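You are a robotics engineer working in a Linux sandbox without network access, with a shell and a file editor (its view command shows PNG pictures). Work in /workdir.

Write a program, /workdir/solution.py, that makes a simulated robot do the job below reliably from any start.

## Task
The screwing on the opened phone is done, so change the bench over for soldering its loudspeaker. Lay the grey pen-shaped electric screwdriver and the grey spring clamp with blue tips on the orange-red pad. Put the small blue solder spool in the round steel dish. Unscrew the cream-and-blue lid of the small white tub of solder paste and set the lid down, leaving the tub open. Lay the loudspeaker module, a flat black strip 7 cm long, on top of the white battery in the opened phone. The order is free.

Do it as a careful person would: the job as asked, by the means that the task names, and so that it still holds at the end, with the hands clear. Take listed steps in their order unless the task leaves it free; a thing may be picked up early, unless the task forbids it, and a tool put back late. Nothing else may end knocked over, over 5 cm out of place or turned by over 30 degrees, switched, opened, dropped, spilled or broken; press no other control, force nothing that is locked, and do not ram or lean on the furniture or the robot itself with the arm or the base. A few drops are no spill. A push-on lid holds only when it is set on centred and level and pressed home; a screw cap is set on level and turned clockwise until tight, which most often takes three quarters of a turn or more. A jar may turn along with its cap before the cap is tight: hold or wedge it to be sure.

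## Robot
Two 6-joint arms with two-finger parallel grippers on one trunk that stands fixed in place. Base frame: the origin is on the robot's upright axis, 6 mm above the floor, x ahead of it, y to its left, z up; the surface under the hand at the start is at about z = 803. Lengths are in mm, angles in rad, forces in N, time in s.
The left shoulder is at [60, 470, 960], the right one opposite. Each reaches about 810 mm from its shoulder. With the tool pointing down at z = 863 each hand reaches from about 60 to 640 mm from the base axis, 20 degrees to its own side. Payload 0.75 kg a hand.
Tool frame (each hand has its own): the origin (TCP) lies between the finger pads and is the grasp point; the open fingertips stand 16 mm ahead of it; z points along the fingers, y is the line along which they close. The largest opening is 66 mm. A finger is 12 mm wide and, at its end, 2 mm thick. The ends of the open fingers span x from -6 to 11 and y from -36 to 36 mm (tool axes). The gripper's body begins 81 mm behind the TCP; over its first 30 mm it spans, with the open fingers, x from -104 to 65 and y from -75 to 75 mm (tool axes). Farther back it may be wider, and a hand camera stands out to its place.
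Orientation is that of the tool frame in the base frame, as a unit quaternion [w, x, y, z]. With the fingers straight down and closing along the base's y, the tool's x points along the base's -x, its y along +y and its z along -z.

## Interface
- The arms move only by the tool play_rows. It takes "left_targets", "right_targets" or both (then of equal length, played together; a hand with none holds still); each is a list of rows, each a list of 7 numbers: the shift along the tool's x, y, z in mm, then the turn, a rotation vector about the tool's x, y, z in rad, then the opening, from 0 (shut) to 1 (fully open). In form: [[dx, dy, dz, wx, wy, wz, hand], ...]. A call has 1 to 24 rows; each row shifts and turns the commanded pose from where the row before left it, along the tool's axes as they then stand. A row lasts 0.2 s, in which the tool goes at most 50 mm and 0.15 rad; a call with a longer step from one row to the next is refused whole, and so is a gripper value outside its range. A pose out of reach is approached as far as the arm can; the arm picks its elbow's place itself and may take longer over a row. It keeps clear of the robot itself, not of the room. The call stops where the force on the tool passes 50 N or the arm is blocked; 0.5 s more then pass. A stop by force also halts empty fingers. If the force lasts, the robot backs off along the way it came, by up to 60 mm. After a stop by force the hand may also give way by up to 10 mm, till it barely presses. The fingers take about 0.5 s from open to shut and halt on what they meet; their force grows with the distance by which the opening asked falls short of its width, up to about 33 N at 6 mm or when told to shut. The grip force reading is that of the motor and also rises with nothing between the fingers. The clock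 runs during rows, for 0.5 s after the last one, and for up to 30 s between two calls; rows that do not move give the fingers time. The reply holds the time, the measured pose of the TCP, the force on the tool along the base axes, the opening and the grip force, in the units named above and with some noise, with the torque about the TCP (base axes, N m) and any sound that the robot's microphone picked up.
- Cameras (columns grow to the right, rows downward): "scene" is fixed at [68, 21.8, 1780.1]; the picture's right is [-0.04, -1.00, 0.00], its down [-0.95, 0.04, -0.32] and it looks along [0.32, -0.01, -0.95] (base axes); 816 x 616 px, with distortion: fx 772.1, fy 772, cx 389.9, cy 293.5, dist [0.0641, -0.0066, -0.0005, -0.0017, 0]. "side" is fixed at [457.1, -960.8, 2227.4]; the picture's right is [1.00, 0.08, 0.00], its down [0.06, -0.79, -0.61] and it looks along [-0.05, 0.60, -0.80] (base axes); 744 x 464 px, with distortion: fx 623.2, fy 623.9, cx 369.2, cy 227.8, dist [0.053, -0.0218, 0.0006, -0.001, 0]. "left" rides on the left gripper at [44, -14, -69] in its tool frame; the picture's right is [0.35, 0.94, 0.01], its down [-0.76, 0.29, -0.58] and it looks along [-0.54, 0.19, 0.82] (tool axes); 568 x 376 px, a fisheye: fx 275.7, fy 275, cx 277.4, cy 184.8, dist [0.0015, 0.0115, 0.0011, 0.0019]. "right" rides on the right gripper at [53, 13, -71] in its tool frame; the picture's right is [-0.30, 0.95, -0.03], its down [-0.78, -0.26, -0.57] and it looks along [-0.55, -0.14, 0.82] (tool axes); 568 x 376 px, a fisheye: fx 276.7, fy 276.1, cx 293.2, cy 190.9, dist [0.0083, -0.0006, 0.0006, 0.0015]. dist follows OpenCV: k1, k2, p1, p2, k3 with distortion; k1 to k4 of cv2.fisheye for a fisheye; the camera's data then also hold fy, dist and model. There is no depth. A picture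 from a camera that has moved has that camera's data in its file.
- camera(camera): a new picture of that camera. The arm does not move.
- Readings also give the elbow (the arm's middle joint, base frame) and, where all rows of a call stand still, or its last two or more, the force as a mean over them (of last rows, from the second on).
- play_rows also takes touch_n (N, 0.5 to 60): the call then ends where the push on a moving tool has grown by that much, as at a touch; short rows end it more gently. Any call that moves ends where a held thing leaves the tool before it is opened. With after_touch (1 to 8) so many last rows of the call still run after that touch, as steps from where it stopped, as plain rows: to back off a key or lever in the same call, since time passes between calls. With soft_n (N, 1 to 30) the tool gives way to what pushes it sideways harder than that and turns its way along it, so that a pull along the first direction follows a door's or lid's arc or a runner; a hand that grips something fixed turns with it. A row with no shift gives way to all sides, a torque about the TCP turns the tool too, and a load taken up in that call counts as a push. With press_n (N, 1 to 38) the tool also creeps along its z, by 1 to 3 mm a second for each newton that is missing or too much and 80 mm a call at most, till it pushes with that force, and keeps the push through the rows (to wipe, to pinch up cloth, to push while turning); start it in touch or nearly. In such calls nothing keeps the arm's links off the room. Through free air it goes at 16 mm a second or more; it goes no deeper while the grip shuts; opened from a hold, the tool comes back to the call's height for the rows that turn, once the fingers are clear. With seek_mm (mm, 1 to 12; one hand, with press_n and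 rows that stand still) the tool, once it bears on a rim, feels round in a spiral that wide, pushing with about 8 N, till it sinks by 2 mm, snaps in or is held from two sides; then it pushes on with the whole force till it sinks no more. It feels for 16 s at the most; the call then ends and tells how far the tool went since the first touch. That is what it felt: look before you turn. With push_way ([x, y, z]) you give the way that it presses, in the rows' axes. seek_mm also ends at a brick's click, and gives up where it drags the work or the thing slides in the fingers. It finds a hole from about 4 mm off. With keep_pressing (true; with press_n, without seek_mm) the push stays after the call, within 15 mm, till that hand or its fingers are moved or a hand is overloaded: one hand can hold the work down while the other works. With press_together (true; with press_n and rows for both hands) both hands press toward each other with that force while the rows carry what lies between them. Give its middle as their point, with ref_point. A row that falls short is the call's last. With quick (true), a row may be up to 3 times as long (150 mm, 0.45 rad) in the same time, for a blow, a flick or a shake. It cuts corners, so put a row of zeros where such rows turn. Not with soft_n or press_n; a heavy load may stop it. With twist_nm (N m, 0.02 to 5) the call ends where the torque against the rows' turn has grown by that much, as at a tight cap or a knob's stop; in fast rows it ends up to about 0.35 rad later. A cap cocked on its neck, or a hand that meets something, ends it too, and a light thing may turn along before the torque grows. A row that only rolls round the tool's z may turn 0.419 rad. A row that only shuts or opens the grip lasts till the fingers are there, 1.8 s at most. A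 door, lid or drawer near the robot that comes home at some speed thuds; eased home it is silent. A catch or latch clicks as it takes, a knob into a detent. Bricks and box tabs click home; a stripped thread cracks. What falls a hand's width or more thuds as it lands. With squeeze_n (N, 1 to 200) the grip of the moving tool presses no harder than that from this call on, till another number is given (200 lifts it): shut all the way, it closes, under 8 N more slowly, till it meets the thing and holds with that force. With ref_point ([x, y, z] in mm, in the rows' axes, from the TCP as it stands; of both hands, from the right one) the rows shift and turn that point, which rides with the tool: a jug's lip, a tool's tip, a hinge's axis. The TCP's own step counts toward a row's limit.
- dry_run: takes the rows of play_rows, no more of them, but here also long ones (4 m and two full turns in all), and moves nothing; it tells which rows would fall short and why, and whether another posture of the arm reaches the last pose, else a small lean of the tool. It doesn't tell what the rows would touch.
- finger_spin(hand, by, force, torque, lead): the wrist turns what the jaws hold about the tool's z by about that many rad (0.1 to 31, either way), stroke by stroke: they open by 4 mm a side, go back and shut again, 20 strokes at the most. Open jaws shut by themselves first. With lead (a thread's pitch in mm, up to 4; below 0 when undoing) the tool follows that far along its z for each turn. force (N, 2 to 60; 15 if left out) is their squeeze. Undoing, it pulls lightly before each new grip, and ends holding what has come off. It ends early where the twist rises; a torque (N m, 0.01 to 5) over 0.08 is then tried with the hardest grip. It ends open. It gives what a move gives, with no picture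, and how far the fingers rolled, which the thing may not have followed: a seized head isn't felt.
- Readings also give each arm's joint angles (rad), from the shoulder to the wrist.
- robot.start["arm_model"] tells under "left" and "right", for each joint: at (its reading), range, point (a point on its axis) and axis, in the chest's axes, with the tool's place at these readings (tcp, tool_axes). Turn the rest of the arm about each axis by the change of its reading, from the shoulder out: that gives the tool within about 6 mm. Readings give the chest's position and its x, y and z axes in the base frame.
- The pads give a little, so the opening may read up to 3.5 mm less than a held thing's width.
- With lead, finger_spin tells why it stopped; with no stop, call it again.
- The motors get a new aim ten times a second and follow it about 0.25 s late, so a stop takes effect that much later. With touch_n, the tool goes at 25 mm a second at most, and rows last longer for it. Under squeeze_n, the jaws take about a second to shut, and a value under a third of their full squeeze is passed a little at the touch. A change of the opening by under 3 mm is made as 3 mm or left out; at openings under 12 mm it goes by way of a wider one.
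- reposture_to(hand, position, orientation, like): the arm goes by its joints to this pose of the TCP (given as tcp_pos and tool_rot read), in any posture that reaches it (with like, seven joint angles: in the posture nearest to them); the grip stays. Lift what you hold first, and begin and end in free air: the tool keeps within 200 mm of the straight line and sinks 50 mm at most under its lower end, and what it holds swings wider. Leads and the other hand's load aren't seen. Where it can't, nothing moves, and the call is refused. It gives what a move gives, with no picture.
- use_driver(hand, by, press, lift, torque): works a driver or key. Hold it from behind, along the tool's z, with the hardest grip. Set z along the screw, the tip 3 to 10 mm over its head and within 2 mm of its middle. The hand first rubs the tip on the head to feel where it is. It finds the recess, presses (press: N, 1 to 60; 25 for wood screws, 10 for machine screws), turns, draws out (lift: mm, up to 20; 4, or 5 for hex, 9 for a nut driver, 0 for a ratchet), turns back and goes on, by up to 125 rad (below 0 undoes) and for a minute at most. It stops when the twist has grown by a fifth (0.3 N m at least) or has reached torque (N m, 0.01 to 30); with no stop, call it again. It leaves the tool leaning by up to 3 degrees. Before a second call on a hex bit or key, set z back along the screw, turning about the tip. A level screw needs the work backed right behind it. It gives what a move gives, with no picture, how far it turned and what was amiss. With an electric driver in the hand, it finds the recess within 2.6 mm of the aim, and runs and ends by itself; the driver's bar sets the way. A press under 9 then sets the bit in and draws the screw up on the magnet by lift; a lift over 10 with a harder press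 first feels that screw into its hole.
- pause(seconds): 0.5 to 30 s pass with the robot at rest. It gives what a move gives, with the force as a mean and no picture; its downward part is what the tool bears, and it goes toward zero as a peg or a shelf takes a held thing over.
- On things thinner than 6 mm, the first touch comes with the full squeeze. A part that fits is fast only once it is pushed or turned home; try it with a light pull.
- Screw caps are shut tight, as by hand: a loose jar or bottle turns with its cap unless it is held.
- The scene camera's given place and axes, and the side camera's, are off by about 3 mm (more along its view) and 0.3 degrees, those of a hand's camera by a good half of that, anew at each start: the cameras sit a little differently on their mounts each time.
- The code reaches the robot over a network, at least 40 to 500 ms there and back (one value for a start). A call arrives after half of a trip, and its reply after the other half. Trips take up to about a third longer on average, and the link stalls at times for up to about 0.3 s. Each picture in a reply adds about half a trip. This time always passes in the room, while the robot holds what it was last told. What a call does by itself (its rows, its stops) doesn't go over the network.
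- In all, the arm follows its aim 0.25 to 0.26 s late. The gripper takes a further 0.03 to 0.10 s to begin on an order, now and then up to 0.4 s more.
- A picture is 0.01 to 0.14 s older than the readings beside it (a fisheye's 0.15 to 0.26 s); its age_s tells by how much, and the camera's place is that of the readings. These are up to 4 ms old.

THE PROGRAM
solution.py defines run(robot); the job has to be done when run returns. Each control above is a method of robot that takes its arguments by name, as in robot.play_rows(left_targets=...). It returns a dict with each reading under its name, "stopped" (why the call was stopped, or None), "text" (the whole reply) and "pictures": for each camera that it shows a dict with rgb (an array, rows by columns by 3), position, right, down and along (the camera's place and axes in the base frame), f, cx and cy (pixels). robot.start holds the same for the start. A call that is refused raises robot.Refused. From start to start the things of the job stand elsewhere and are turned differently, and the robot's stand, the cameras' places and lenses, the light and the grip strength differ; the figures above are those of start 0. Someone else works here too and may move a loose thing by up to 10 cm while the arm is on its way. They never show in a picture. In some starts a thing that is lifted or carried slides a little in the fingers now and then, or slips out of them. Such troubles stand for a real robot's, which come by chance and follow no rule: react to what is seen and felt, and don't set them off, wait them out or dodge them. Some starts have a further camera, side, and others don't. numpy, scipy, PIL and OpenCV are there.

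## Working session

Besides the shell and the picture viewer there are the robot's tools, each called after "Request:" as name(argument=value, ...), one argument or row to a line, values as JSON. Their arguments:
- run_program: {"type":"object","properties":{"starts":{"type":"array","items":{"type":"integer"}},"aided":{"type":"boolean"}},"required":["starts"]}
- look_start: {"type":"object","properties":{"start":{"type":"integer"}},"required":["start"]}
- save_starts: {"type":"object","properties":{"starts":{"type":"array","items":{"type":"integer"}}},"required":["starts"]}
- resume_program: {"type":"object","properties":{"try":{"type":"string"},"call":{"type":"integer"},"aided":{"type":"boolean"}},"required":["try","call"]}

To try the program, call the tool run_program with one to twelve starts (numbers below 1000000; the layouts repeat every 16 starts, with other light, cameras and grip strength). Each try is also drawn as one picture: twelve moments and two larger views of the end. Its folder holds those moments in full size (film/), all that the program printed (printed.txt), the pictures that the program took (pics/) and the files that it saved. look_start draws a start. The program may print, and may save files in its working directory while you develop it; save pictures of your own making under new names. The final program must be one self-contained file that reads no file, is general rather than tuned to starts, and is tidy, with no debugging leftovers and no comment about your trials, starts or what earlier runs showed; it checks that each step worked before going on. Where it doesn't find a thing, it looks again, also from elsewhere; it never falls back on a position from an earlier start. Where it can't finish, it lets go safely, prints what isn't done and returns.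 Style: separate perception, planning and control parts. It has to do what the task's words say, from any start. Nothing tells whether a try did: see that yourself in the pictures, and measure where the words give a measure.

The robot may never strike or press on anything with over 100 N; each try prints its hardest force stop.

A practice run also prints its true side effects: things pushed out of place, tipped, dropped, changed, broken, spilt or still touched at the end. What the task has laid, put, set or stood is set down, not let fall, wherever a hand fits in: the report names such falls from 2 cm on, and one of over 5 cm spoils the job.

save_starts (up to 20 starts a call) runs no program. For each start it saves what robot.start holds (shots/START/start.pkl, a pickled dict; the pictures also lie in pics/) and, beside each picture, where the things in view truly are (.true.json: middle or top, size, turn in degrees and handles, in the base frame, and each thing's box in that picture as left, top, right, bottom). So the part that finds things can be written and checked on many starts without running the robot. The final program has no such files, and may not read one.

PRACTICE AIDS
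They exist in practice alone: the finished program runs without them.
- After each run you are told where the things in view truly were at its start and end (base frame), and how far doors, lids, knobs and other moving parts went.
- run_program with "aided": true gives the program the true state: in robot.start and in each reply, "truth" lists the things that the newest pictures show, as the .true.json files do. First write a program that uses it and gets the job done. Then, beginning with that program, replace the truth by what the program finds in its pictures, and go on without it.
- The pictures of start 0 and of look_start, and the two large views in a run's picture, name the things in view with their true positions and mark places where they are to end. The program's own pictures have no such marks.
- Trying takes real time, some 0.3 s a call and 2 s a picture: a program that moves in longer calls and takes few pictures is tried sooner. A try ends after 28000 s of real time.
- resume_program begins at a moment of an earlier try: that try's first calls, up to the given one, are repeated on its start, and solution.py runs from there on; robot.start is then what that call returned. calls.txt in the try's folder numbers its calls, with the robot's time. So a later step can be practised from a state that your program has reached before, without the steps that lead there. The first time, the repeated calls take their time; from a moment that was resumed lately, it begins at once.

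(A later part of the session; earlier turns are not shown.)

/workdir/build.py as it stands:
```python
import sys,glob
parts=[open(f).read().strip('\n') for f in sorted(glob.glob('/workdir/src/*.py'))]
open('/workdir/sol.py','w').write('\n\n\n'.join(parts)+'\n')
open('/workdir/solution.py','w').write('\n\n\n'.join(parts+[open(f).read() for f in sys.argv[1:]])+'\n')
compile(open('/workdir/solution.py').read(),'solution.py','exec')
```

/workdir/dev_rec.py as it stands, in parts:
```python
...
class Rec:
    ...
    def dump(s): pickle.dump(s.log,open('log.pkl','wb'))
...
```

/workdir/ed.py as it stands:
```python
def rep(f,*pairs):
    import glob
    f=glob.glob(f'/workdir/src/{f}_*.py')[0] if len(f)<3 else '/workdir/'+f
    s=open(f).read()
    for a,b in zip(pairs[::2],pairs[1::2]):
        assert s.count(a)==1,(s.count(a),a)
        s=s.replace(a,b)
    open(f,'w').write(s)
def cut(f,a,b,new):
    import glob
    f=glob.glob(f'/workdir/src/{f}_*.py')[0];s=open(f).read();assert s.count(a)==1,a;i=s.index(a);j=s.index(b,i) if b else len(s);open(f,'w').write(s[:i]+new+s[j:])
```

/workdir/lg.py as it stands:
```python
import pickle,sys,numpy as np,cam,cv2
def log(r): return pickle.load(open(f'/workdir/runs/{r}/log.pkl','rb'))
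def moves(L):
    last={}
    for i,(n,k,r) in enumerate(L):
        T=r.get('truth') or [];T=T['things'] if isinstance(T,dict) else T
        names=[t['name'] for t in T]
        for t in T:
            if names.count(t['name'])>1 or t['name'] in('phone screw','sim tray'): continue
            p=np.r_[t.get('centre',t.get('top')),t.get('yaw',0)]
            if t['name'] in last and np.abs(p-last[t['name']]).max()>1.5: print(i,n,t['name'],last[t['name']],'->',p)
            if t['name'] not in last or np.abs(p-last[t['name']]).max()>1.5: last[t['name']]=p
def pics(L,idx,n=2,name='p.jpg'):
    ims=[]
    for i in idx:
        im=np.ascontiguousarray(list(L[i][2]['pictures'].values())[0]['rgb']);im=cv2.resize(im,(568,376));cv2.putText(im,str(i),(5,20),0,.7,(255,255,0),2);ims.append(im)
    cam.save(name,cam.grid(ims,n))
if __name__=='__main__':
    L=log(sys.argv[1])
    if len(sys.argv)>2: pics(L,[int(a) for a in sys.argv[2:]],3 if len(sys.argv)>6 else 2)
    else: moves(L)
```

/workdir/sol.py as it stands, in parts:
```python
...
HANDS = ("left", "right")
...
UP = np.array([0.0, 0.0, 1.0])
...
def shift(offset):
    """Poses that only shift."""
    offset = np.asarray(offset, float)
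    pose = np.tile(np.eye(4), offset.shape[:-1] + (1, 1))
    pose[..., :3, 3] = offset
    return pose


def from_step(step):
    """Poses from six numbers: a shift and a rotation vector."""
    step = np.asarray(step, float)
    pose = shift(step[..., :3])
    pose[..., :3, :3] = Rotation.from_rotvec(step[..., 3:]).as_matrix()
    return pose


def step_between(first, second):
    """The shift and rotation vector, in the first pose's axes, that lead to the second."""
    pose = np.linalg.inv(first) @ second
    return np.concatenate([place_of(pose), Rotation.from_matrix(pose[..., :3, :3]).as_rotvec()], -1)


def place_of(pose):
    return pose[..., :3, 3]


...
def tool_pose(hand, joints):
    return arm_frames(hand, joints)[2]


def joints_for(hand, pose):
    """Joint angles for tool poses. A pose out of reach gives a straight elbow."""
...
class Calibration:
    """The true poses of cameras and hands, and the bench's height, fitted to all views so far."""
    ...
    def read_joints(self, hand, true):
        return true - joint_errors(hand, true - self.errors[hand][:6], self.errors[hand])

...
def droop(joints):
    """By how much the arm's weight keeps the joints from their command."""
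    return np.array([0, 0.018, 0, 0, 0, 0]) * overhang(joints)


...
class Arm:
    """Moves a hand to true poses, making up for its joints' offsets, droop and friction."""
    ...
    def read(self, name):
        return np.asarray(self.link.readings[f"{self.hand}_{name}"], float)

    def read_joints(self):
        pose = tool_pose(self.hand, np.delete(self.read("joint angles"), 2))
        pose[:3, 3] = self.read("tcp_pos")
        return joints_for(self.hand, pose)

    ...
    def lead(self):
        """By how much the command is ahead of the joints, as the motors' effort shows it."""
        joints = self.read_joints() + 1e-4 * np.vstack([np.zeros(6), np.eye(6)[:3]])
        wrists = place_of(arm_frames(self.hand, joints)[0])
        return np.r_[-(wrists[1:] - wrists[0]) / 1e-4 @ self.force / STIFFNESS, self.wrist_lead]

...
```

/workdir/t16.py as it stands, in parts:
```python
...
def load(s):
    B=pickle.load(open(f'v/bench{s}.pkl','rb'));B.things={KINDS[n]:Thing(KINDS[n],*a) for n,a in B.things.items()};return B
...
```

```bash
cd /workdir && cat > t23.py <<'E'
from sol import *
from lg import log
import sys
np.set_printoptions(suppress=True,linewidth=200,precision=1)
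class Lk: pass
def jac(h,q):
    P=tool_pose(h,q+1e-5*np.vstack([np.zeros(6),np.eye(6)]));s=step_between(P[0],P[1:])/1e-5
    return np.c_[s[:,:3]@P[0,:3,:3].T/1000,s[:,3:]@P[0,:3,:3].T]
def series(L,h):
    l=Lk();l.readings=L[0][2];a=Arm(l,h,Calibration());T=np.eye(4);out=[]
    for i,(n,k,r) in enumerate(L):
        if n=='camera': continue
        if r['stopped'] or 'out of reach' in r['text']: break
        l.readings=r;rows=k.get(h+'_targets',[]);way=[]
        for row in rows: T=T@from_step(row[:6]);way.append(T)
        q=a.read_joints()
        out.append(dict(i=i,T=T,way=way,q=q,qr=np.delete(a.read('joint angles'),2),lf=a.lead(),tau=-jac(h,q)@np.r_[a.force,a.read('torque')],t=r['t'],w=a.width,g=float(a.read('grip_force')),moved=len(rows) and np.abs(np.array(rows)[:,:6]).max()>0))
    T=np.array([o['T'] for o in out]);q=np.array([o['q'] for o in out]);lf=np.array([o['lf'] for o in out]);T0=tool_pose(h,q[0])
    dr=np.array([droop(x) for x in q])
    f=lambda x:((joints_for(h,T0@from_step(x)@T)+dr-q-lf)*[1,1,1,.4,.4,.4]).ravel()*1e3
    x=least_squares(f,np.zeros(6),loss='soft_l1',x_scale=[1,1,1,.003,.003,.003]).x
    for o in out: o['qc']=joints_for(h,T0@from_step(x)@o['T']);o['wq']=[joints_for(h,T0@from_step(x)@w) for w in o['way']]
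    return out,x,f(x).reshape(-1,6)
if __name__=='__main__':
  for r in sys.argv[1:]:
   L=log(r)
   for h in HANDS:
    out,x,res=series(L,h);print(r,h,len(out),x*[1,1,1,1e3,1e3,1e3],res.std(0))
    print(np.array([c.mean(0) for c in np.array_split(res,6)]))
E
export OMP_NUM_THREADS=1 OPENBLAS_NUM_THREADS=1; python3 build.py; python3 t23.py 011_start7 011_start1 009_start0
```

```text
011_start7 left 174 [ -2.3   0.1  -7.4   6.9 -18.5   0.5] [2.4 5.7 4.8 8.1 2.8 9.1]
[[ -1.9  -1.4  -6.6   1.6  -0.3  -0.7]
 [ -0.6  -1.5  -3.9   0.3  -0.2   0.9]
 [  0.7  -2.7  -1.7  -0.2   0.1   2.8]
 [  1.3   0.2  -3.4  -2.2  -0.1   3.4]
 [ -1.1  -0.3   1.    8.2   0.2  -8.2]
 [ -0.9  -6.4   4.3  10.8  -2.6 -12.1]]
011_start7 right 174 [ -1.3   0.5  -7.5 -16.3 -11.1   2.5] [2.4 6.6 5.9 3.  1.7 3. ]
[[-1.4 -3.2 -3.1 -0.2  0.1  0.3]
 [ 1.1  1.8 -8.1  0.8  0.  -0.5]
 [-1.6  2.7 -6.7  1.4 -0.9 -0.5]
 [-0.8 -6.5  1.2  1.6 -0.8 -2.2]
 [ 1.  -5.7  0.7  4.8  0.9 -2.9]
 [ 3.4 -1.6 -0.3 -0.  -1.   3.1]]
011_start1 left 136 [  0.1   1.2  -5.2  10.6 -13.6   0.1] [4.1 5.  4.7 5.4 3.4 7.3]
[[ -3.3  -5.4   2.    2.4  -2.1  -2. ]
 [ -1.9  -2.2   0.9   1.6  -2.8  -0.8]
 [  0.5  -1.4  -5.   -0.1   1.    3. ]
 [  1.9  -0.4  -6.9  -0.3   1.6   3.7]
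 [ -0.8  -2.1  -0.8   6.8  -2.5  -6.4]
 [  1.6  -1.5  -0.2  10.6   1.4 -12.1]]
011_start1 right 136 [ -0.2   0.2  -9.5 -18.  -11.9  -0.1] [5.5 6.6 6.6 3.  2.8 3.1]
[[-2.4 -1.2 -9.2 -1.   2.7 -0.7]
 [ 8.2 -2.3  0.8 -1.2 -1.2  3.7]
 [ 0.7  0.8 -4.9  0.4 -2.2  0.4]
 [-0.6 -4.2  1.9  0.6 -2.1 -0.8]
 [ 0.  -0.4 -3.6  1.  -0.  -2.1]
 [-2.  -7.4 -4.1  5.5 -0.9 -3.2]]
009_start0 left 95 [ 0.4 -0.8 -4.4  5.3 -9.8  1.6] [2.8 4.  4.8 2.8 1.6 3. ]
[[ 2.2 -0.4 -2.4  0.2 -0.5  0.1]
 [ 3.6 -1.4 -2.7 -2.   1.1  3.4]
 [ 0.6 -0.9 -2.6  0.2  1.2  0.4]
 [-0.3  0.  -0.5  2.1  0.  -0.9]
 [-1.9  0.1  0.9  2.6  0.1 -0.2]
 [-3.2 -8.   7.9  3.8  0.8 -3.5]]
009_start0 right 95 [  0.2  -0.1  -7.  -20.5  -7.8  -1.5] [3.2 4.2 5.9 4.1 2.2 2.8]
[[ 6.2 -4.8  8.2  0.1 -3.3  1.5]
 [-1.4  0.4 -3.3  1.3 -1.2 -0.9]
 [-0.4 -0.2 -5.1 -0.8 -0.2  0.2]
 [-0.9 -1.  -4.5 -0.4 -0.6 -0.4]
 [ 0.9 -3.  -8.2  5.   2.6 -1.6]
 [ 0.9  0.3  1.2 10.2  1.6 -5.9]]
```

```bash
cd /workdir && cat > t24.py <<'E'
from t23 import *
import pickle
D=[]
for r in ['011_start7','011_start1','009_start0','010_start1','010_start7','008_start0']:
   L=log(r)
   for h in HANDS:
    out,x,res=series(L,h)
    for p,o in zip(out,out[1:]): D.append(dict(r=r,h=h,i=o['i'],n=len(o['way']),dt=o['t']-p['t'],dc=o['qc']-p['qc'],dq=o['q']-p['q'],dqr=o['qr']-p['qr'],t0=p['tau'],t1=o['tau'],q=o['q'],g=o['g'],wq=np.array(o['wq'])-p['qc'] if len(o['wq']) else None))
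pickle.dump(D,open('v/servo.pkl','wb'))
S=[d for d in D if 0<np.abs(d['dc']).max()<.08]
print(len(S))
for j in range(6):
  for key in ('dq','dqr'):
    y=np.array([d['dc'][j]-d[key][j] for d in S])*1e3;x=np.array([d['t1'][j]-d['t0'][j] for d in S])
    k=x@y/(x@x);print(j,key,'kp',round(1e3/k,1),'rev',round(1e3*(x@y)/(y@y),1),'sd y',y.std().round(1),'res',(y-k*x).std().round(2))
E
export OMP_NUM_THREADS=1 OPENBLAS_NUM_THREADS=1; python3 t24.py
```

```text
Traceback (most recent call last):
  File "/workdir/t24.py", line 5, in <module>
    L=log(r)
  File "/workdir/lg.py", line 2, in log
    def log(r): return pickle.load(open(f'/workdir/runs/{r}/log.pkl','rb'))
                                   ~~~~^^^^^^^^^^^^^^^^^^^^^^^^^^^^^^^^^^^
FileNotFoundError: [Errno 2] No such file or directory: '/workdir/runs/008_start0/log.pkl'
```

```bash
cd /workdir && sed -i "s/,'008_start0'//" t24.py; export OMP_NUM_THREADS=1 OPENBLAS_NUM_THREADS=1; python3 t24.py
```

```text
134
0 dq kp 1317.7 rev 101.6 sd y 3.5 res 3.37
0 dqr kp 1195.2 rev 114.2 sd y 3.5 res 3.3
1 dq kp 219.5 rev 108.4 sd y 22.3 res 15.79
1 dqr kp 224.5 rev 108.2 sd y 22.1 res 15.81
2 dq kp 676.7 rev 341.8 sd y 9.5 res 6.75
2 dqr kp 626.0 rev 387.5 sd y 9.3 res 5.78
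3 dq kp 189.7 rev 11.0 sd y 9.4 res 9.08
3 dqr kp 212.1 rev 9.9 sd y 9.3 res 9.09
4 dq kp 1681.6 rev 115.5 sd y 6.2 res 5.98
4 dqr kp 2227.5 rev 99.2 sd y 5.8 res 5.68
5 dq kp -598.5 rev -0.1 sd y 9.9 res 9.89
5 dqr kp 3439.1 rev 0.0 sd y 9.7 res 9.74
```

```bash
cd /workdir && sed -i "s/t0=p\['tau'\],t1=o\['tau'\]/t0=p['lf'],t1=o['lf'],m0=p['tau'],m1=o['tau']/" t24.py; export OMP_NUM_THREADS=1 OPENBLAS_NUM_THREADS=1; python3 t24.py; python3 - <<'E'
import pickle,numpy as np
np.set_printoptions(suppress=True,linewidth=220,precision=0)
D=pickle.load(open('v/servo.pkl','rb'))
for d in D:
    if d['r']=='011_start7' and d['h']=='left' and (133<d['i']<156 or 164<d['i']<172): print(d['i'],d['n'],round(d['dt'],1),'dc',d['dc']*1e3,'dq',d['dq']*1e3,'l1',d['t1'][:3]*1e3)
E
```

```text
134
0 dq kp 1.3 rev 0.7 sd y 3.5 res 2.53
0 dqr kp 1.3 rev 0.7 sd y 3.5 res 2.37
1 dq kp 1.1 rev 1.0 sd y 22.3 res 5.75
1 dqr kp 1.1 rev 1.0 sd y 22.1 res 5.75
2 dq kp 1.2 rev 0.7 sd y 9.5 res 6.22
2 dqr kp 1.1 rev 0.8 sd y 9.3 res 5.29
3 dq kp nan rev 0.0 sd y 9.4 res nan
3 dqr kp nan rev 0.0 sd y 9.3 res nan
4 dq kp nan rev 0.0 sd y 6.2 res nan
4 dqr kp nan rev 0.0 sd y 5.8 res nan
5 dq kp nan rev 0.0 sd y 9.9 res nan
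5 dqr kp nan rev 0.0 sd y 9.7 res nan
134 3 1.6 dc [0. 0. 0. 0. 0. 0.] dq [ 0. -0.  0. -8. -0. 10.] l1 [ 1.  7. -1.]
135 16 4.2 dc [    7.   -33.   -10.    -6.    -4. -1044.] dq [   10.    -6.    -3.   -18.    -7. -1027.] l1 [  2. -14.  -2.]
136 4 1.8 dc [ -7.  31.  -1.  18.   9. -10.] dq [-6. -1. -1. -6.  6.  3.] l1 [-3.  9. -7.]
137 4 1.8 dc [  7.   9.   0.  22.  -9. -15.] dq [  4.   8.   0.  53.  -2. -38.] l1 [ 2. 14. -3.]
138 3 1.7 dc [0. 0. 0. 0. 0. 0.] dq [ 3. -0.  0.  2. -3. -1.] l1 [ 2. 10. -4.]
139 6 2.2 dc [ -8.   1.  11.   1.   8. 581.] dq [-10.   3.  -4. -31.   6. 592.] l1 [-3.  9.  4.]
140 24 5.8 dc [   3.  -35.   15.   45.    4. 1990.] dq [  -1.   -4.   17.   70.   -0. 1982.] l1 [  5. -17.   5.]
141 7 2.4 dc [-14. -35.  17. -59.  -7.  50.] dq [ -5. -27.  12. -77.  -1.  66.] l1 [ -2. -29.   7.]
142 6 2.1 dc [ 15.  67. -23.  84.   8. -74.] dq [  3.  17. -10.  79.   1. -69.] l1 [ 7. 27. -6.]
143 3 2.0 dc [0. 0. 0. 0. 0. 0.] dq [ 7. 12. -1.  0. -0.  2.] l1 [ 4. 17. -6.]
144 10 3.0 dc [  -6.  -47.   -9.  -62.  -13. -791.] dq [  -4.  -15.   -6.  -66.   -8. -782.] l1 [ -1. -16.  -2.]
145 24 5.8 dc [    0.   -15.   -15.  -117.   -15. -1664.] dq [   -2.   -17.   -15.  -127.   -15. -1659.] l1 [  0. -13.  -2.]
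146 5 2.0 dc [ 6. 36. -8. 13.  8. -4.] dq [ 2.  3. -6. 11.  6. -5.] l1 [ 1. 15. -6.]
147 5 2.0 dc [ 4.  7. 16.  2. -9. -3.] dq [ 1.  7.  1. -5. -1. -4.] l1 [-2.  6.  2.]
148 4 1.8 dc [ 5. -1.  7.  6. -3.  6.] dq [ 9.  1.  9.  1. -7. 18.] l1 [1. 4. 2.]
149 5 1.9 dc [-10. -29. -15.   3.  10. -18.] dq [ -6.   1.  -5.  18.   5. -31.] l1 [ -2. -10.  -4.]
150 3 1.8 dc [0. 0. 0. 0. 0. 0.] dq [-2. -0. -0.  2.  4. -5.] l1 [-2. -2. -0.]
151 6 2.1 dc [ -5.   1.   8.   1.   2. 580.] dq [ -5.  -1.  -0.   0.  -0. 572.] l1 [-2.  1.  5.]
152 24 5.8 dc [   4.  -23.   16.   47.    2. 1988.] dq [  -2.   -4.   10.   34.    2. 2011.] l1 [  5. -15.   3.]
153 8 2.6 dc [-14. -37.  18. -63.   0.  55.] dq [ -7. -48.  16. -37.   2.  30.] l1 [ -3. -21.   6.]
154 7 2.4 dc [ -1.  36.  12. -76. -11.  74.] dq [  0.  -1.  13. -74. -10.  79.] l1 [3. 6. 4.]
155 8 2.5 dc [-109.   49.  -75. -470.  119. -309.] dq [-108.   49.  -60. -474.  120. -298.] l1 [-3. 11. -8.]
165 3 5.1 dc [0. 0. 0. 0. 0. 0.] dq [-0.  0. -0. -2.  5.  7.] l1 [  0. -24.  -1.]
166 17 4.4 dc [  81.  -50.  241. 1654. -370. -717.] dq [  79.  -54.  232. 1570. -381. -638.] l1 [  4. -20.   7.]
167 8 2.5 dc [  16.  100.  -47.  170.    0. -152.] dq [  13.   66.  -32.  186.   -5. -164.] l1 [ 3. 15. -6.]
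168 4 1.8 dc [  4.   1.   0. -14.   7.  10.] dq [ 9.  0.  1.  9.  1. -7.] l1 [ 1. 11. -3.]
169 4 1.7 dc [ -7.   3.  -1. -18.   0.  12.] dq [ -5.   7.  -1.  -2.   4. -12.] l1 [-3. 11. -4.]
170 4 1.8 dc [  0. -40.  11. -14.  -9.  22.] dq [ -2.  -6.   1. -48.   1.  55.] l1 [ -1. -20.   4.]
171 3 2.0 dc [0. 0. 0. 0. 0. 0.] dq [-0. -5.  2. -5. -2. 12.] l1 [  0. -13.   6.]/workdir/t24.py:15: RuntimeWarning: invalid value encountered in scalar divide
  k=x@y/(x@x);print(j,key,'kp',round(1e3/k,1),'rev',round(1e3*(x@y)/(y@y),1),'sd y',y.std().round(1),'res',(y-k*x).std().round(2))
```

```bash
cd /workdir && cat > t25.py <<'E'
from t23 import *
L=log(sys.argv[1]);h=sys.argv[2]
out,x,res=series(L,h)
for p,o in zip(out,out[1:]):
    if not len(o['way']): continue
    est=tool_pose(h,o['q']+o['lf']-droop(o['q']));C=tool_pose(h,o['qc'])
    s=step_between(C,est);R=C[:3,:3]
    if int(sys.argv[3])<o['i']<int(sys.argv[4]): print(o['i'],len(o['way']),'dC',place_of(C)-place_of(tool_pose(h,p['qc'])),'res',R@s[:3],R@s[3:]*1e3,'b',o['q'][4].round(2),'l',o['lf'][:3]*1e3,'g',o['g'])
E
export OMP_NUM_THREADS=1 OPENBLAS_NUM_THREADS=1; python3 t25.py 011_start7 left 0 122
```

```text
1 10 dC [-173.6  132.2   62.1] res [-1.3 -1.6 -3.1] [-0.7  4.   4.4] b 1.41 l [ -1.8 -18.8   4.8] g 0.2
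4 15 dC [ -28.5 -245.7 -147.9] res [-3.2  3.6 -4.5] [19.9  9.1  2. ] b 0.94 l [ 1.  13.8 -6.4] g 0.0
7 16 dC [ 23.4  44.  -50.9] res [-3.2  2.4 -2.3] [15.2 10.  -0.1] b 0.75 l [-2.2 14.9  7.3] g 0.1
10 9 dC [  2.5 -25.5  -4.6] res [-2.5  3.5 -3.4] [16.2  9.  -8. ] b 0.73 l [ 2.2 14.9 -6.2] g 0.1
11 24 dC [ -4.4 -48.7 -18.4] res [-0.4 -0.2 -0.1] [ 1.3 -2.3 -3.6] b 0.72 l [ 0.9 10.4 -8.6] g 0.1
14 5 dC [ 1.8 -1.2 16.8] res [-2.2  2.8 -3.1] [11.4  7.2  0.7] b 0.65 l [ -2.  -21.2   7. ] g 0.1
15 24 dC [ 10.1 -11.   35. ] res [-3.5  2.1 -4.3] [13.3  8.8 -0.1] b 0.32 l [ -1.1 -18.2   7.7] g 0.1
18 20 dC [ -7.4  -3.6 -54.5] res [-0.9  0.9 -0.3] [ 1.2 -3.2  6.8] b 0.75 l [ 2.1  9.9 -8.7] g 0.0
21 6 dC [ 0.9 68.9 55.2] res [-0.6 -1.8  0.5] [ 1.3 -6.9 -8. ] b 0.84 l [ -0.8 -26.7   3.5] g 0.1
22 24 dC [  1.7 229.4 170.6] res [-2.1  0.3 -2. ] [ 1.4  7.4 -8.4] b 1.44 l [ -1.4 -20.7  -9.8] g 0.0
41 24 dC [  29.4 -336.4 -243.7] res [-1.6  2.6 -2.4] [13.  10.   6.9] b 0.82 l [ 1.3 15.4 -6.3] g 0.1
44 3 dC [0. 0. 0.] res [-2.8  1.8 -3.1] [14.8  7.   3.4] b 0.82 l [ 1.  17.  -4.2] g 0.1
45 4 dC [-8.8  3.  -6.6] res [-1.9  2.4 -2. ] [12.2  5.7  3.1] b 0.8 l [ 1.5 14.7  7.1] g 0.1
46 9 dC [  3.4  -5.6 -26.6] res [-3.   3.4 -3.1] [ 9.6  7.3 -1.5] b 0.72 l [ 2.1 16.2 -4.2] g 0.1
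47 3 dC [0. 0. 0.] res [-1.   0.8 -1. ] [ 4.   2.8 -1.6] b 0.72 l [ 2.3 12.  -8.1] g 17.8
48 8 dC [ 0.1  1.1 41.5] res [-0.1  0.1 -0.5] [-3.  -3.8  0.1] b 0.79 l [  0.6 -31.9   1.7] g 17.1
49 4 dC [ 4.8 -5.2  6. ] res [-0.9  1.1 -1.1] [ 3.8 -3.9  0.9] b 0.8 l [ -0.  -30.2  -8.9] g 17.4
50 2 dC [-5.5 20.8 -5.6] res [-2.2  2.8 -3.6] [11.2  6.4 -5.8] b 0.76 l [ -2.6 -24.1   6.6] g 17.4
51 24 dC [-20.5 158.   -7. ] res [-3.5  1.7 -0.6] [ 8.9  7.5 -6.1] b 0.53 l [ -1.5 -19.8   6.8] g 17.5
54 9 dC [  2.   -1.1 -35.5] res [-7.9  4.2 -2.8] [14.3 18.  -1.2] b 0.43 l [-0.8 29.9 -3.3] g 17.3
55 4 dC [ 3.4 -2.8  1.9] res [-3.   1.4 -0.5] [7.2 4.8 0.8] b 0.43 l [ 0.4 15.1 -6.9] g 17.3
56 3 dC [0. 0. 0.] res [-1.7  0.4  4.4] [-1.  -4.5  2. ] b 0.43 l [-1.3 -3.5 -2.7] g 0.1
57 6 dC [-1.7  2.4 31.9] res [ 0.  -0.3  1.6] [-6.1 -5.9 -1.1] b 0.52 l [ -2.3 -23.8   3.6] g 0.0
58 3 dC [0. 0. 0.] res [-1.2 -0.9 -3.3] [-1.9  8.2 -2.4] b 0.52 l [-1.1 -3.3 -2.9] g 0.1
61 16 dC [-11.9 168.  247.9] res [-0.4  0.  -1.4] [-0.5  3.3 -8. ] b 1.45 l [ -1.4 -18.6  -9.2] g 0.0
108 21 dC [  15.8 -290.  -249.3] res [-1.6  3.7 -2. ] [9.6 4.6 2.9] b 0.7 l [ 1.3 15.7 -5.9] g 0.1
111 3 dC [0. 0. 0.] res [ 0.1  1.6 -0.6] [5.1 0.6 3. ] b 0.7 l [ 1.2 11.9 -7.1] g 0.1
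112 6 dC [ -7.6   4.3 -18.7] res [-1.5  2.7 -1.1] [14.5  4.  -7.5] b 0.67 l [ 2.2 15.8  7.1] g 0.1
113 7 dC [  6.   -5.4 -15. ] res [-1.7  3.  -1.3] [18.4 10.4 -4.2] b 0.62 l [-1.8 15.3 -5.7] g 0.0
114 3 dC [0. 0. 0.] res [-1.9  3.5 -3.1] [17.  11.   1.1] b 0.62 l [-1.7 18.1 -2.1] g 29.6
115 7 dC [ 2.3 -1.8 31.5] res [ 1.2 -0.1  2.2] [ 1.  -2.8 -1. ] b 0.66 l [ -1.7 -30.1   3.5] g 30.2
116 3 dC [-25.    8.1  -2.6] res [-2.5  1.9 -1.4] [13.7  7.8 -7.4] b 0.57 l [  0.3 -21.1   7.3] g 29.8
117 24 dC [  2.8 -40.4  -7. ] res [-0.2  1.4  1.3] [-1.  -3.6 -2.9] b 0.31 l [1.5 7.8 4.3] g 30.2
118 4 dC [  9.2 -10.3  17.6] res [-4.1  3.6 -3.9] [11.8  9.6 -0.1] b 0.3 l [  2.8 -16.3  -3.6] g 30.3
119 4 dC [ 4.3 -2.5  5.9] res [-3.   3.6 -4.9] [12.2  5.4  1.5] b 0.31 l [ -1.8 -16.9  -3.6] g 30.7
120 4 dC [ -8.8  10.7 -17. ] res [-0.4  0.6  2. ] [-3.5 -7.7 -4.3] b 0.31 l [-1.5  2.9  3.7] g 29.9
121 4 dC [-3.3  0.6 -5.6] res [0.8 1.4 0.1] [ 1.3 -6.   1. ] b 0.3 l [-1.3  7.9  0.9] g 30.1
```

```bash
cd /workdir && python3 - <<'E'
from ed import *
rep('t23.py',"P=tool_pose(h,q+1e-5*np.vstack([np.zeros(6),np.eye(6)]));","P=tool_pose(h,q+1e-5*np.vstack([np.zeros(6),np.eye(6)]))@shift(-BACK*UP);","class Lk: pass","class Lk: pass\nimport os;BACK=float(os.environ.get('BACK',199.7))")
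rep('t24.py',"t0=p['lf'],t1=o['lf']","t0=p['tau'],t1=o['tau']","<.08]","<.08 and d['g']<5 and d['q'][4]>.5]","('dq','dqr')","('dq',)")
E
export OMP_NUM_THREADS=1 OPENBLAS_NUM_THREADS=1; for b in 199.7 170 130 100; do echo $b; BACK=$b python3 t24.py; done
```

```text
199.7
68
0 dq kp 202.8 rev 74.9 sd y 2.7 res 2.14
1 dq kp 148.9 rev 143.9 sd y 21.5 res 4.06
2 dq kp 268.3 rev 201.6 sd y 10.0 res 5.05
3 dq kp 112.2 rev 4.8 sd y 5.2 res 5.05
4 dq kp 151.2 rev 41.4 sd y 5.7 res 4.82
5 dq kp -143.1 rev -1.1 sd y 6.0 res 6.02
170
68
0 dq kp 298.4 rev 75.5 sd y 2.7 res 2.31
1 dq kp 141.5 rev 136.2 sd y 21.5 res 4.26
2 dq kp 307.8 rev 225.9 sd y 10.0 res 5.22
3 dq kp 54.7 rev 8.1 sd y 5.2 res 4.75
4 dq kp 206.0 rev 51.1 sd y 5.7 res 4.92
5 dq kp -143.1 rev -1.1 sd y 6.0 res 6.02
130
68
0 dq kp 759.4 rev 76.4 sd y 2.7 res 2.54
1 dq kp 137.3 rev 125.9 sd y 21.5 res 6.36
2 dq kp 366.2 rev 258.7 sd y 10.0 res 5.49
3 dq kp 87.5 rev 12.4 sd y 5.2 res 4.75
4 dq kp 554.6 rev 64.2 sd y 5.7 res 5.34
5 dq kp -143.1 rev -1.1 sd y 6.0 res 6.02
100
68
0 dq kp 1348.4 rev 77.0 sd y 2.7 res 2.61
1 dq kp 139.5 rev 118.2 sd y 21.5 res 8.6
2 dq kp 412.8 rev 283.3 sd y 10.0 res 5.67
3 dq kp 137.5 rev 15.7 sd y 5.2 res 4.83
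4 dq kp 932.0 rev 74.0 sd y 5.7 res 5.44
5 dq kp -143.1 rev -1.1 sd y 6.0 res 6.02
```

```bash
cd /workdir && export OMP_NUM_THREADS=1 OPENBLAS_NUM_THREADS=1; python3 t24.py >/dev/null; python3 - <<'E'
import pickle,numpy as np
np.set_printoptions(suppress=True,linewidth=220,precision=1)
D=pickle.load(open('v/servo.pkl','rb'))
S=[d for d in D if 0<np.abs(d['dc']).max()<.3 and d['g']<5 and d['q'][4]>.5]
X=np.array([d['t1']-d['t0'] for d in S]);Y=np.array([d['dc']-d['dq'] for d in S])*1e3
C=np.linalg.lstsq(X,Y,rcond=None)[0];print(len(S));print(C.T);R=Y-X@C;print(R.std(0));print(np.corrcoef(R.T));print(X.std(0)*10)
np.set_printoptions(precision=0)
for d in S[:40]:
  if np.abs(d['dc']).max()<.08: print(d['r'][-1],d['h'][0],d['i'],'dc',d['dc']*1e3,'dq',d['dq']*1e3,'dqr',d['dqr'][:3]*1e3,'tau',d['t0'][:5]*10,d['t1'][:5]*10)
E
```

```text
90
[[  5.    0.1   0.2   4.9  -0.9  -9.3]
 [  1.3   7.1   0.3  -5.8  -4.2  12.7]
 [  1.2  -0.1   3.9   2.1   1.6 -13.1]
 [  3.9  -0.1  -0.1   1.9   1.1  11.5]
 [  1.6  -0.3   0.3  -3.1   7.   11.2]
 [ -4.4   0.    0.   -9.3  -1.1   3.8]]
[2.3 5.7 5.2 5.5 4.8 6.4]
[[ 1.  -0.1  0.  -0.2 -0.1  0.2]
 [-0.1  1.  -0.6 -0.1  0.4  0.1]
 [ 0.  -0.6  1.   0.2 -0.7 -0.3]
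 [-0.2 -0.1  0.2  1.  -0.2 -0.8]
 [-0.1  0.4 -0.7 -0.2  1.   0.2]
 [ 0.2  0.1 -0.3 -0.8  0.2  1. ]]
[ 3.2 34.2 23.3  1.2  4.6  0.8]
7 l 45 dc [  4.   1.  28.  23. -20. -57.] dq [  0.   0.  18.  24. -21. -61.] dqr [ 2.  0. 18.] tau [  2.  20. -16.   1.  -4.] [ 2. 16. 15.  1. -5.]
7 l 46 dc [  3.  72. -17.  -9. -69.   8.] dq [  2.  71.   1.  -5. -77.   0.] dqr [ 2. 70.  0.] tau [ 2. 16. 15.  1. -5.] [  4.  18. -17.  -1.  -5.]
7 l 112 dc [  3.  41.  20.  12. -43.   9.] dq [  5.  39.   6.   6. -35.   6.] dqr [ 7. 38.  7.] tau [  2.  18. -19.   1.   1.] [ 3. 18. 16.  1. -4.]
7 l 113 dc [ -6.  48. -17.   7. -55.  -6.] dq [ -3.  52.  -9.  10. -45.  -7.] dqr [-3. 53. -7.] tau [ 3. 18. 16.  1. -4.] [ -3.  18. -19.   1.  -3.]
7 l 189 dc [  1.  26.  -3.   8.   2. -17.] dq [  0.  27.  -6.  13.   8. -27.] dqr [ 2. 27. -5.] tau [  3.  21. -19.   1.   5.] [  2.  19. -22.   1.   4.]
7 l 194 dc [ 6.  2. -4. -3. -4.  9.] dq [ 1.  4. -7. -5. -1. 15.] dqr [ 2.  4. -6.] tau [ -2.  21. -21.  -0.  -4.] [  4.  22. -19.  -0.  -3.]
7 l 195 dc [  2. -44.  18.   6.  -3. -10.] dq [  2.  -7.  13.  -0. -14.  -1.] dqr [ 2. -7. 11.] tau [  4.  22. -19.  -0.  -3.] [  3. -37.  16.   0.  -3.]
7 l 197 dc [-2.  2. 17. -5. -8. 12.] dq [ -2.  -0.   8.  -4. -12.   7.] dqr [-2.  0.  8.] tau [ -4.  22. -19.   1.  -4.] [-2. 20. 15. -1. -4.]
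7 r 67 dc [ 11.  32. -12.  16. -37.  -3.] dq [ 12.  28.  -4.  11. -39.  -1.] dqr [10. 29. -9.] tau [  3.  22. -23.  -1.   3.] [  3.  22. -23.   1.  -3.]
7 r 68 dc [ 10.  77. -36.  16. -42.  -7.] dq [  9.  75. -36.  16. -47.  -8.] dqr [ 11.  74. -33.] tau [  3.  22. -23.   1.  -3.] [  3.  31. -21.   1.  -4.]
7 r 69 dc [ 1.  6. 15.  0.  9.  1.] dq [-0.  1. -1.  2.  2.  2.] dqr [-2.  0.  0.] tau [  3.  31. -21.   1.  -4.] [ 3. 42. 15.  2.  4.]
7 r 70 dc [ 1.  5.  6. -5.  1. -1.] dq [-0. -1.  2.  2. -4. -6.] dqr [0. 0. 0.] tau [ 3. 42. 15.  2.  4.] [ 6. 52. 36.  1. -3.]
7 r 79 dc [ -3. -21.  13.  -9.  -0.  -1.] dq [ -1. -21.  11. -10.   9.  -3.] dqr [ -1. -21.  13.] tau [ -1. -43.  13.   1.   4.] [ -4. -43.  13.  -0.  -1.]
7 r 80 dc [ -1.  -8. -13.   9. -15.   6.] dq [ -2. -14.   6.   8. -25.  -1.] dqr [ -2. -12.   0.] tau [ -4. -43.  13.  -0.  -1.] [ -3. -40.  -6.   1.   0.]
7 r 88 dc [  9.  66.  15.   5. -54.   2.] dq [  7.  25.  17.   1. -48.   8.] dqr [ 7. 26. 15.] tau [ -3. -36.  17.   1.   1.] [ 3. 20. 19.  0. -3.]
7 r 89 dc [  9.  57.  14.  15. -77. -18.] dq [  9.  57.  15.  12. -80.  -7.] dqr [ 9. 56. 16.] tau [ 3. 20. 19.  0. -3.] [ 3. 19. 20.  1. -3.]
7 r 90 dc [ 0.  3.  2.  3.  8. -7.] dq [  1.   3.   2.   7.  -1. -11.] dqr [0. 3. 0.] tau [ 3. 19. 20.  1. -3.] [ 2. 19. 17. -0.  3.]
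7 r 101 dc [  0. -20.   4.  18. -13.  -8.] dq [ -1. -21.   4.  12.  -3.  -6.] dqr [ -2. -19.   1.] tau [ -5. -44.  12.  -1.   3.] [ -1. -42.   2.   1.  -1.]
7 r 102 dc [  2.  -8. -12.   2.  -4.  -2.] dq [-1. -8. -3.  2. -1. -0.] dqr [ 0. -9.  2.] tau [ -1. -42.   2.   1.  -1.] [  1. -42. -21.   1.  -1.]
7 r 126 dc [ -0.   1.  18.  11.  14. -10.] dq [  0.   2.   5.  13.  11. -13.] dqr [0. 1. 5.] tau [  4.  25. -19.  -1.  -3.] [ 0. 22. 18.  1.  4.]
7 r 129 dc [ -1. -47.  22.  10.  -3.  -9.] dq [ -0.  -6.  15.  10.  -6. -10.] dqr [ 0. -7. 14.] tau [  1.  26. -18.  -1.  -4.] [  2. -42.  10.   1.  -3.]
7 r 130 dc [ -0.  49. -17.  -9.   9.   9.] dq [ 0.  7. -6. -7.  6.  5.] dqr [ 0.  7. -9.] tau [  2. -42.  10.   1.  -3.] [ -2.  19. -17.  -1.  -1.]
7 r 131 dc [ -1. -42.  13.   7. -10.  -1.] dq [ 0. -0.  0. -2. -7.  8.] dqr [0. 0. 0.] tau [ -2.  19. -17.  -1.  -1.] [ -2. -35.  -8.  -1.  -3.]
7 r 132 dc [ -2.  -3.   1.   4.  10. -13.] dq [ 0.  0. -0.  2. -0. -1.] dqr [0. 0. 0.] tau [ -2. -35.  -8.  -1.  -3.] [ -2. -43.   0.   1.   2.]
7 r 174 dc [ 0. -7.  4.  6.  0. -5.] dq [-0. -7.  0. -3.  1.  5.] dqr [-1. -7.  2.] tau [ -2. -44.  14.   1.   4.] [ -4. -46.  12.  -1.   3.]
1 l 45 dc [ -5. -37.  25.  18.  -3. -12.] dq [  0.  -4.  15.  14.   1. -12.] dqr [ 0. -4. 16.] tau [  4.  19. -20.  -1.   5.] [ -2. -31.  15.   1.  -4.]
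1 l 46 dc [ -3.  -3. -19.   0.  -4.  -0.] dq [-6. -7. -0.  4. -9. -1.] dqr [-5. -7. -2.] tau [ -2. -31.  15.   1.  -4.] [ -3. -34. -21.   0.  -5.]
```

```bash
cd /workdir && export OMP_NUM_THREADS=1 OPENBLAS_NUM_THREADS=1; python3 - <<'E'
import pickle,numpy as np
np.set_printoptions(suppress=True,linewidth=220,precision=0)
D=pickle.load(open('v/servo.pkl','rb'))
for d in D:
  if d['r']=='011_start7' and d['h']=='left' and (d['i']<13 or 56<d['i']<60) or d['r']=='011_start1' and d['h']=='right' and 128<d['i']<141: print(d['h'][0],d['i'],d['n'],round(d['dt'],1),'dc',d['dc'][:5]*1e3,'dq',d['dq'][:5]*1e3,'tau',d['t1'][:5]*10)
E
```

```text
l 1 10 2.8 dc [-330. -668.  554.   -2.  109.] dq [-324. -664.  552.   -0.  102.] tau [ -3. -22.  18.  -0.   5.]
l 2 0 3.9 dc [0. 0. 0. 0. 0.] dq [0. 0. 0. 0. 0.] tau [ -3. -23.  17.  -0.   4.]
l 4 15 13.2 dc [ 913.  468.   52.  -63. -487.] dq [ 908.  452.   61.  -70. -476.] tau [  2.  15. -23.  -1.  -5.]
l 5 0 1.4 dc [0. 0. 0. 0. 0.] dq [0. 0. 0. 0. 0.] tau [  3.  16. -22.  -1.  -5.]
l 7 16 6.0 dc [-170.   91.  101.   24. -193.] dq [-166.   88.   83.   24. -189.] tau [-4. 17. 16.  1. -4.]
l 8 0 1.5 dc [0. 0. 0. 0. 0.] dq [0. 0. 0. 0. 0.] tau [-5. 15. 15.  0. -4.]
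l 10 9 5.0 dc [ 59.  50. -56.  -9.  -9.] dq [ 52.  53. -41. -10. -13.] tau [  4.  16. -22.  -1.  -4.]
l 11 24 5.8 dc [ 113.  122. -116.  -11.   -5.] dq [ 116.  121. -118.   -7.  -10.] tau [  0.  19. -20.   1.   5.]
l 12 0 1.4 dc [0. 0. 0. 0. 0.] dq [0. 0. 0. 0. 0.] tau [  1.  20. -20.   1.   5.]
l 57 6 2.2 dc [  -0. -116.   12.   -1.  101.] dq [ -3. -86.   1.   6.  91.] tau [ -4. -29.  15.   1.   5.]
l 58 3 2.6 dc [0. 0. 0. 0. 0.] dq [ 0.  0. -0.  8.  0.] tau [-2. -0. -4.  1.  4.]
l 59 0 1.4 dc [0. 0. 0. 0. 0.] dq [0. 0. 0. 0. 0.] tau [-2. -1. -5.  1.  4.]
r 129 24 5.4 dc [ 544.  811. -683.  813. -318.] dq [ 549.  816. -681.  814. -331.] tau [  4.  24. -17.  -1.  -4.]
r 130 8 2.1 dc [  41.   93. -129.    2.  -22.] dq [  42.   92. -131.  -15.  -22.] tau [  4.  25. -17.  -0.  -5.]
r 131 4 1.4 dc [ 2.  5. 16. 21.  1.] dq [ 1.  7. -1. 23.  1.] tau [ 2. 22. 12. -0.  1.]
r 132 4 1.3 dc [  2. -43.   8.  -9.  -1.] dq [ 2. -0. 12.  2. -1.] tau [  2. -40.  11.  -1.  -3.]
r 133 4 1.4 dc [ -4.  -2. -18.  -7.   0.] dq [  1.  -2.  -7. -17.  -0.] tau [  0. -42. -20.  -0.  -2.]
r 135 10 2.7 dc [  34.  149. -146.  -37.  -28.] dq [  27.  108. -146.  -36.  -19.] tau [  3.  28. -14.   0.  -5.]
r 136 4 1.4 dc [  6. -47.  13.   0.  -7.] dq [  8.  -4.   3.  10. -10.] tau [  2. -45.   9.  -0.  -4.]
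r 137 4 1.3 dc [ -5.  49. -14. -11.   9.] dq [ 0. -0.  0. -5.  2.] tau [-4. 20.  4. -0.  0.]
r 138 4 1.4 dc [ -2.   2. -11.  -5.   2.] dq [ -3.   8. -12. -16.   7.] tau [ -3.  32. -12.   1.   5.]
r 139 4 1.4 dc [  6. -54.  21.  16. -11.] dq [  3. -11.   7.  17. -10.] tau [  1. -48.   7.  -1.  -5.]
r 140 3 1.3 dc [0. 0. 0. 0. 0.] dq [-1. -2.  2. -1.  1.] tau [  3. -26.  15.  -1.  -2.]
```

```bash
cd /workdir && export OMP_NUM_THREADS=1 OPENBLAS_NUM_THREADS=1; python3 - <<'E'
import pickle,numpy as np
np.set_printoptions(suppress=True,linewidth=220,precision=0)
D=pickle.load(open('v/servo.pkl','rb'))
from lg import log
Ls={r:log(r) for r in ('011_start7','011_start1')}
for d in D:
  if d['r'] in Ls and np.abs(d['dc']).max()<1e-6 and (abs(d['t1']-d['t0'])[1:3].max()>.9 or d['n']):
    L=Ls[d['r']];r=L[d['i']][2];h=d['h'];j=d['i']-1-(L[d['i']-1][0]=='camera')
    print(d['r'][-1],h[0],d['i'],d['n'],round(d['dt'],1),'w',L[j][2][h+'_gripper_width'],r[h+'_gripper_width'],'dq',d['dq'][:5]*1e3,'tau',d['t0'][:3]*10,d['t1'][:3]*10)
E
```

```text
7 l 44 3 4.7 w 66.0 43.0 dq [ 5. -1. -1. -5. -3.] tau [  4.  19. -21.] [  2.  20. -16.]
7 l 47 3 2.2 w 43.0 30.1 dq [-0.  3. -4. -0.  2.] tau [  4.  18. -17.] [  4.  21. -18.]
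7 l 56 3 2.4 w 30.1 44.1 dq [ 1. -0.  0.  5.  2.] tau [  0.  21. -19.] [-3. -1. -3.]
7 l 58 3 2.6 w 44.1 66.0 dq [ 0.  0. -0.  8.  0.] tau [ -4. -29.  15.] [-2. -0. -4.]
7 l 111 3 6.5 w 66.0 44.2 dq [ 1.  3. -5.  0.  1.] tau [  3.  18. -22.] [  2.  18. -19.]
7 l 114 3 1.7 w 44.2 32.2 dq [-1.  1. -2.  2. -6.] tau [ -3.  18. -19.] [-2. 22. -9.]
7 l 134 3 1.6 w 32.1 41.1 dq [ 0. -0.  0. -8. -0.] tau [-2. 11.  1.] [ 1. 11. -2.]
7 l 138 3 1.7 w 41.1 32.3 dq [ 3. -0.  0.  2. -3.] tau [ 2. 20. -9.] [ 1. 16. -8.]
7 l 143 3 2.0 w 32.3 41.2 dq [ 7. 12. -1.  0. -0.] tau [ 12.  39. -15.] [  6.  24. -16.]
7 l 150 3 1.8 w 41.2 32.1 dq [-2. -0. -0.  2.  4.] tau [ -1. -15. -12.] [-2. -4. -2.]
7 l 160 3 1.8 w 32.1 44.1 dq [-0.  0. -0. -0. -0.] tau [-4. 15. 16.] [-2. 18. 11.]
7 l 162 3 1.8 w 44.1 66.0 dq [ 1. -2.  5. -2.  0.] tau [ -3. -33.  16.] [ -1. -35.  14.]
7 l 165 3 5.1 w 66.0 43.0 dq [-0.  0. -0. -2.  5.] tau [ -1. -34.  16.] [  1. -30.   1.]
7 l 171 3 2.0 w 43.0 30.0 dq [-0. -5.  2. -5. -2.] tau [ -3. -28.  11.] [  0. -15.  20.]
7 l 183 3 1.8 w 30.0 42.0 dq [-3.  6. -1.  0. -1.] tau [-4. 48. -8.] [ -2.  23. -13.]
7 l 185 3 2.6 w 42.0 66.0 dq [-0.  0. -0.  6. -2.] tau [ -3. -33.  16.] [ 1. -3. -3.]
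7 l 186 0 1.4 w 66.0 66.0 dq [-0.  1. -2.  0.  3.] tau [ 1. -3. -3.] [ 1. -3. 12.]
7 l 192 3 6.5 w 66.0 27.2 dq [ 2.  2. -1. -6. -0.] tau [  0.  21. -21.] [  3.  18. -17.]
7 r 66 3 4.9 w 66.0 24.1 dq [  1.   5. -11.  -2.  15.] tau [  1.  21. -23.] [  3.  22. -23.]
7 r 71 3 1.8 w 24.1 14.0 dq [-0. -0.  1. -1.  8.] tau [ 6. 52. 36.] [ 4. 58. 12.]
7 r 77 3 2.1 w 13.9 22.9 dq [-0. -1.  4.  0. -6.] tau [ 2. 46. -8.] [ 0. -3.  3.]
7 r 81 3 1.8 w 22.9 65.7 dq [ 0.  0. -1. -0.  0.] tau [ -3. -40.  -6.] [ -4. -39. -16.]
7 r 87 3 5.1 w 65.7 30.7 dq [-0.  0. -0.  2.  2.] tau [ -3. -36.  18.] [ -3. -36.  17.]
7 r 91 3 2.1 w 30.7 16.1 dq [-0.  3. -1.  3.  8.] tau [ 2. 19. 17.] [ 1. 18. 11.]
7 r 99 3 2.6 w 15.9 32.0 dq [-1. -0.  0.  7. -0.] tau [-6. 49. 43.] [-2.  0.  7.]
7 r 103 3 1.8 w 32.0 66.0 dq [ 0. -1. -1. -0.  1.] tau [  1. -42. -21.] [  1. -44. -14.]
7 r 122 3 2.0 w 66.0 48.0 dq [-6. -3. -4.  0.  3.] tau [ -2. -22. -25.] [ -2. -16. -25.]
7 r 133 3 1.7 w 48.0 29.4 dq [-1. -1.  0. -3.  7.] tau [ -2. -43.   0.] [ -4. -19.   4.]
7 r 134 0 1.6 w 29.4 29.4 dq [0. 0. 0. 0. 0.] tau [ -4. -19.   4.] [-2. -8.  6.]
7 r 141 0 2.4 w 29.4 29.4 dq [ 5. -7. -1. 10. -0.] tau [ 3. -9. 13.] [ -6. -28.  -1.]
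7 r 142 0 2.1 w 29.4 29.4 dq [ -8.   0.   2. -20.   1.] tau [ -6. -28.  -1.] [  9. -38. -10.]
7 r 143 0 2.0 w 29.4 29.4 dq [ 2. -1.  1. 10.  1.] tau [  9. -38. -10.] [  5. -29.  -7.]
7 r 155 0 2.5 w 29.4 29.4 dq [0. 0. 0. 0. 0.] tau [  2. -27.  -7.] [  2. -16.  -0.]
7 r 156 0 5.8 w 29.4 29.4 dq [ 0.  0. -0. -0. -0.] tau [  2. -16.  -0.] [  1. -25.  -6.]
7 r 172 3 1.7 w 29.4 48.4 dq [ 0.  0.  1.  5. -0.] tau [  0. -24.  -4.] [  0. -28.   1.]
1 l 44 3 3.5 w 66.0 43.9 dq [ 2.  4. -6. -2.  1.] tau [  2.  17. -22.] [  4.  19. -20.]
1 l 50 3 1.8 w 43.9 30.6 dq [-4. -1.  3.  3. -4.] tau [ -3. -31.  16.] [ -2. -20.  17.]
1 l 59 3 2.1 w 30.6 44.6 dq [ 0.  0.  0. -0. -0.] tau [  5.  24. -17.] [ 1. -4.  9.]
1 l 61 3 2.2 w 44.6 65.8 dq [ 0. -0.  0. -1.  0.] tau [  1. -29. -20.] [ 1. -4.  7.]
1 l 118 3 4.6 w 65.8 47.8 dq [ 1.  0. -0.  0.  0.] tau [  3.  17. -23.] [  2.  19. -21.]
1 l 123 3 1.4 w 47.8 35.0 dq [-0.  0.  0. -0. -1.] tau [ 0. 18. 13.] [ 3. 28.  3.]
1 l 141 3 2.2 w 35.0 43.9 dq [-2.  0. -1. 24. -0.] tau [ -2. -24. -11.] [-2.  2.  7.]
1 l 146 3 1.4 w 43.9 35.2 dq [-4. -1. -2. -3.  5.] tau [ -4. -23. -11.] [ -5. -14.  -9.]
1 l 151 3 2.6 w 35.2 44.4 dq [-4. -0.  1. 29.  1.] tau [  4.  41. -10.] [-2.  2.  7.]
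1 l 155 3 6.0 w 41.4 44.4 dq [-2. -1.  3.  2.  1.] tau [ 62. -35.  33.] [ 68. -32.  27.]
1 r 68 3 3.5 w 66.0 25.3 dq [ 3.  2. -4. -4. -0.] tau [  3.  19. -20.] [  3.  18. -16.]
1 r 73 3 1.4 w 25.3 15.4 dq [ 3.  2. -4. -6.  2.] tau [  2.  20. -20.] [  6.  22. -19.]
1 r 81 3 2.3 w 15.4 24.4 dq [ 0.  0.  0. -0. -0.] tau [-0. 45.  4.] [ 1.  3. -4.]
1 r 85 3 1.3 w 24.4 66.0 dq [-0. -0.  0.  0. -5.] tau [  2. -37. -18.] [  4. -46.  -3.]
1 r 86 0 1.1 w 66.0 66.0 dq [0. 0. 0. 0. 0.] tau [  4. -46.  -3.] [  3. -44.   6.]
1 r 92 3 3.9 w 66.0 30.8 dq [-0.  0.  1. -0.  1.] tau [ -4. -30.  15.] [ -2. -32.  15.]
1 r 98 3 1.7 w 30.8 16.3 dq [ 0.  0. -1. -0.  0.] tau [  1. -31. -16.] [  0. -16.  -9.]
1 r 109 3 2.2 w 16.3 32.4 dq [0. 0. 0. 0. 0.] tau [  3.   5. -16.] [-2.  6. -6.]
1 r 111 3 1.4 w 32.4 66.0 dq [-0. -1.  2.  1.  5.] tau [  1. -43.   5.] [  0. -44.   2.]
1 r 127 3 1.4 w 66.0 50.1 dq [-3. -3. -2.  2.  3.] tau [ -3. -25. -21.] [ -2. -20. -20.]
1 r 140 3 1.3 w 50.1 32.0 dq [-1. -2.  2. -1.  1.] tau [  1. -48.   7.] [  3. -26.  15.]
1 r 141 0 2.2 w 32.0 32.0 dq [-0. -1.  1.  2.  0.] tau [  3. -26.  15.] [  2. -16.  15.]
1 r 148 0 5.3 w 32.0 32.0 dq [-2. -4. -0. -8.  0.] tau [ 6. -8. 19.] [  9. -34.   4.]
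1 r 149 0 2.2 w 32.0 32.0 dq [ 6. -7.  1. 13. -1.] tau [  9. -34.   4.] [ -1. -24.   7.]
1 r 150 0 1.8 w 32.0 32.0 dq [ -5.   0.   8. -15.  -2.] tau [ -1. -24.   7.] [ 10. -34. -12.]
1 r 151 0 2.6 w 32.0 32.0 dq [ 3. -0.  1. 10. -0.] tau [ 10. -34. -12.] [  5. -22.  -9.]
1 r 152 0 2.7 w 32.0 32.0 dq [ 3. -0.  1. -5.  4.] tau [  5. -22.  -9.] [13. -7. -7.]
1 r 153 0 5.4 w 32.0 32.0 dq [38.  1.  5. -9. 11.] tau [13. -7. -7.] [-41. -12. -21.]
1 r 156 0 3.8 w 32.0 32.0 dq [ 8. -9. -1. -7.  4.] tau [-41.  -8. -24.] [-50.  12. -26.]
```

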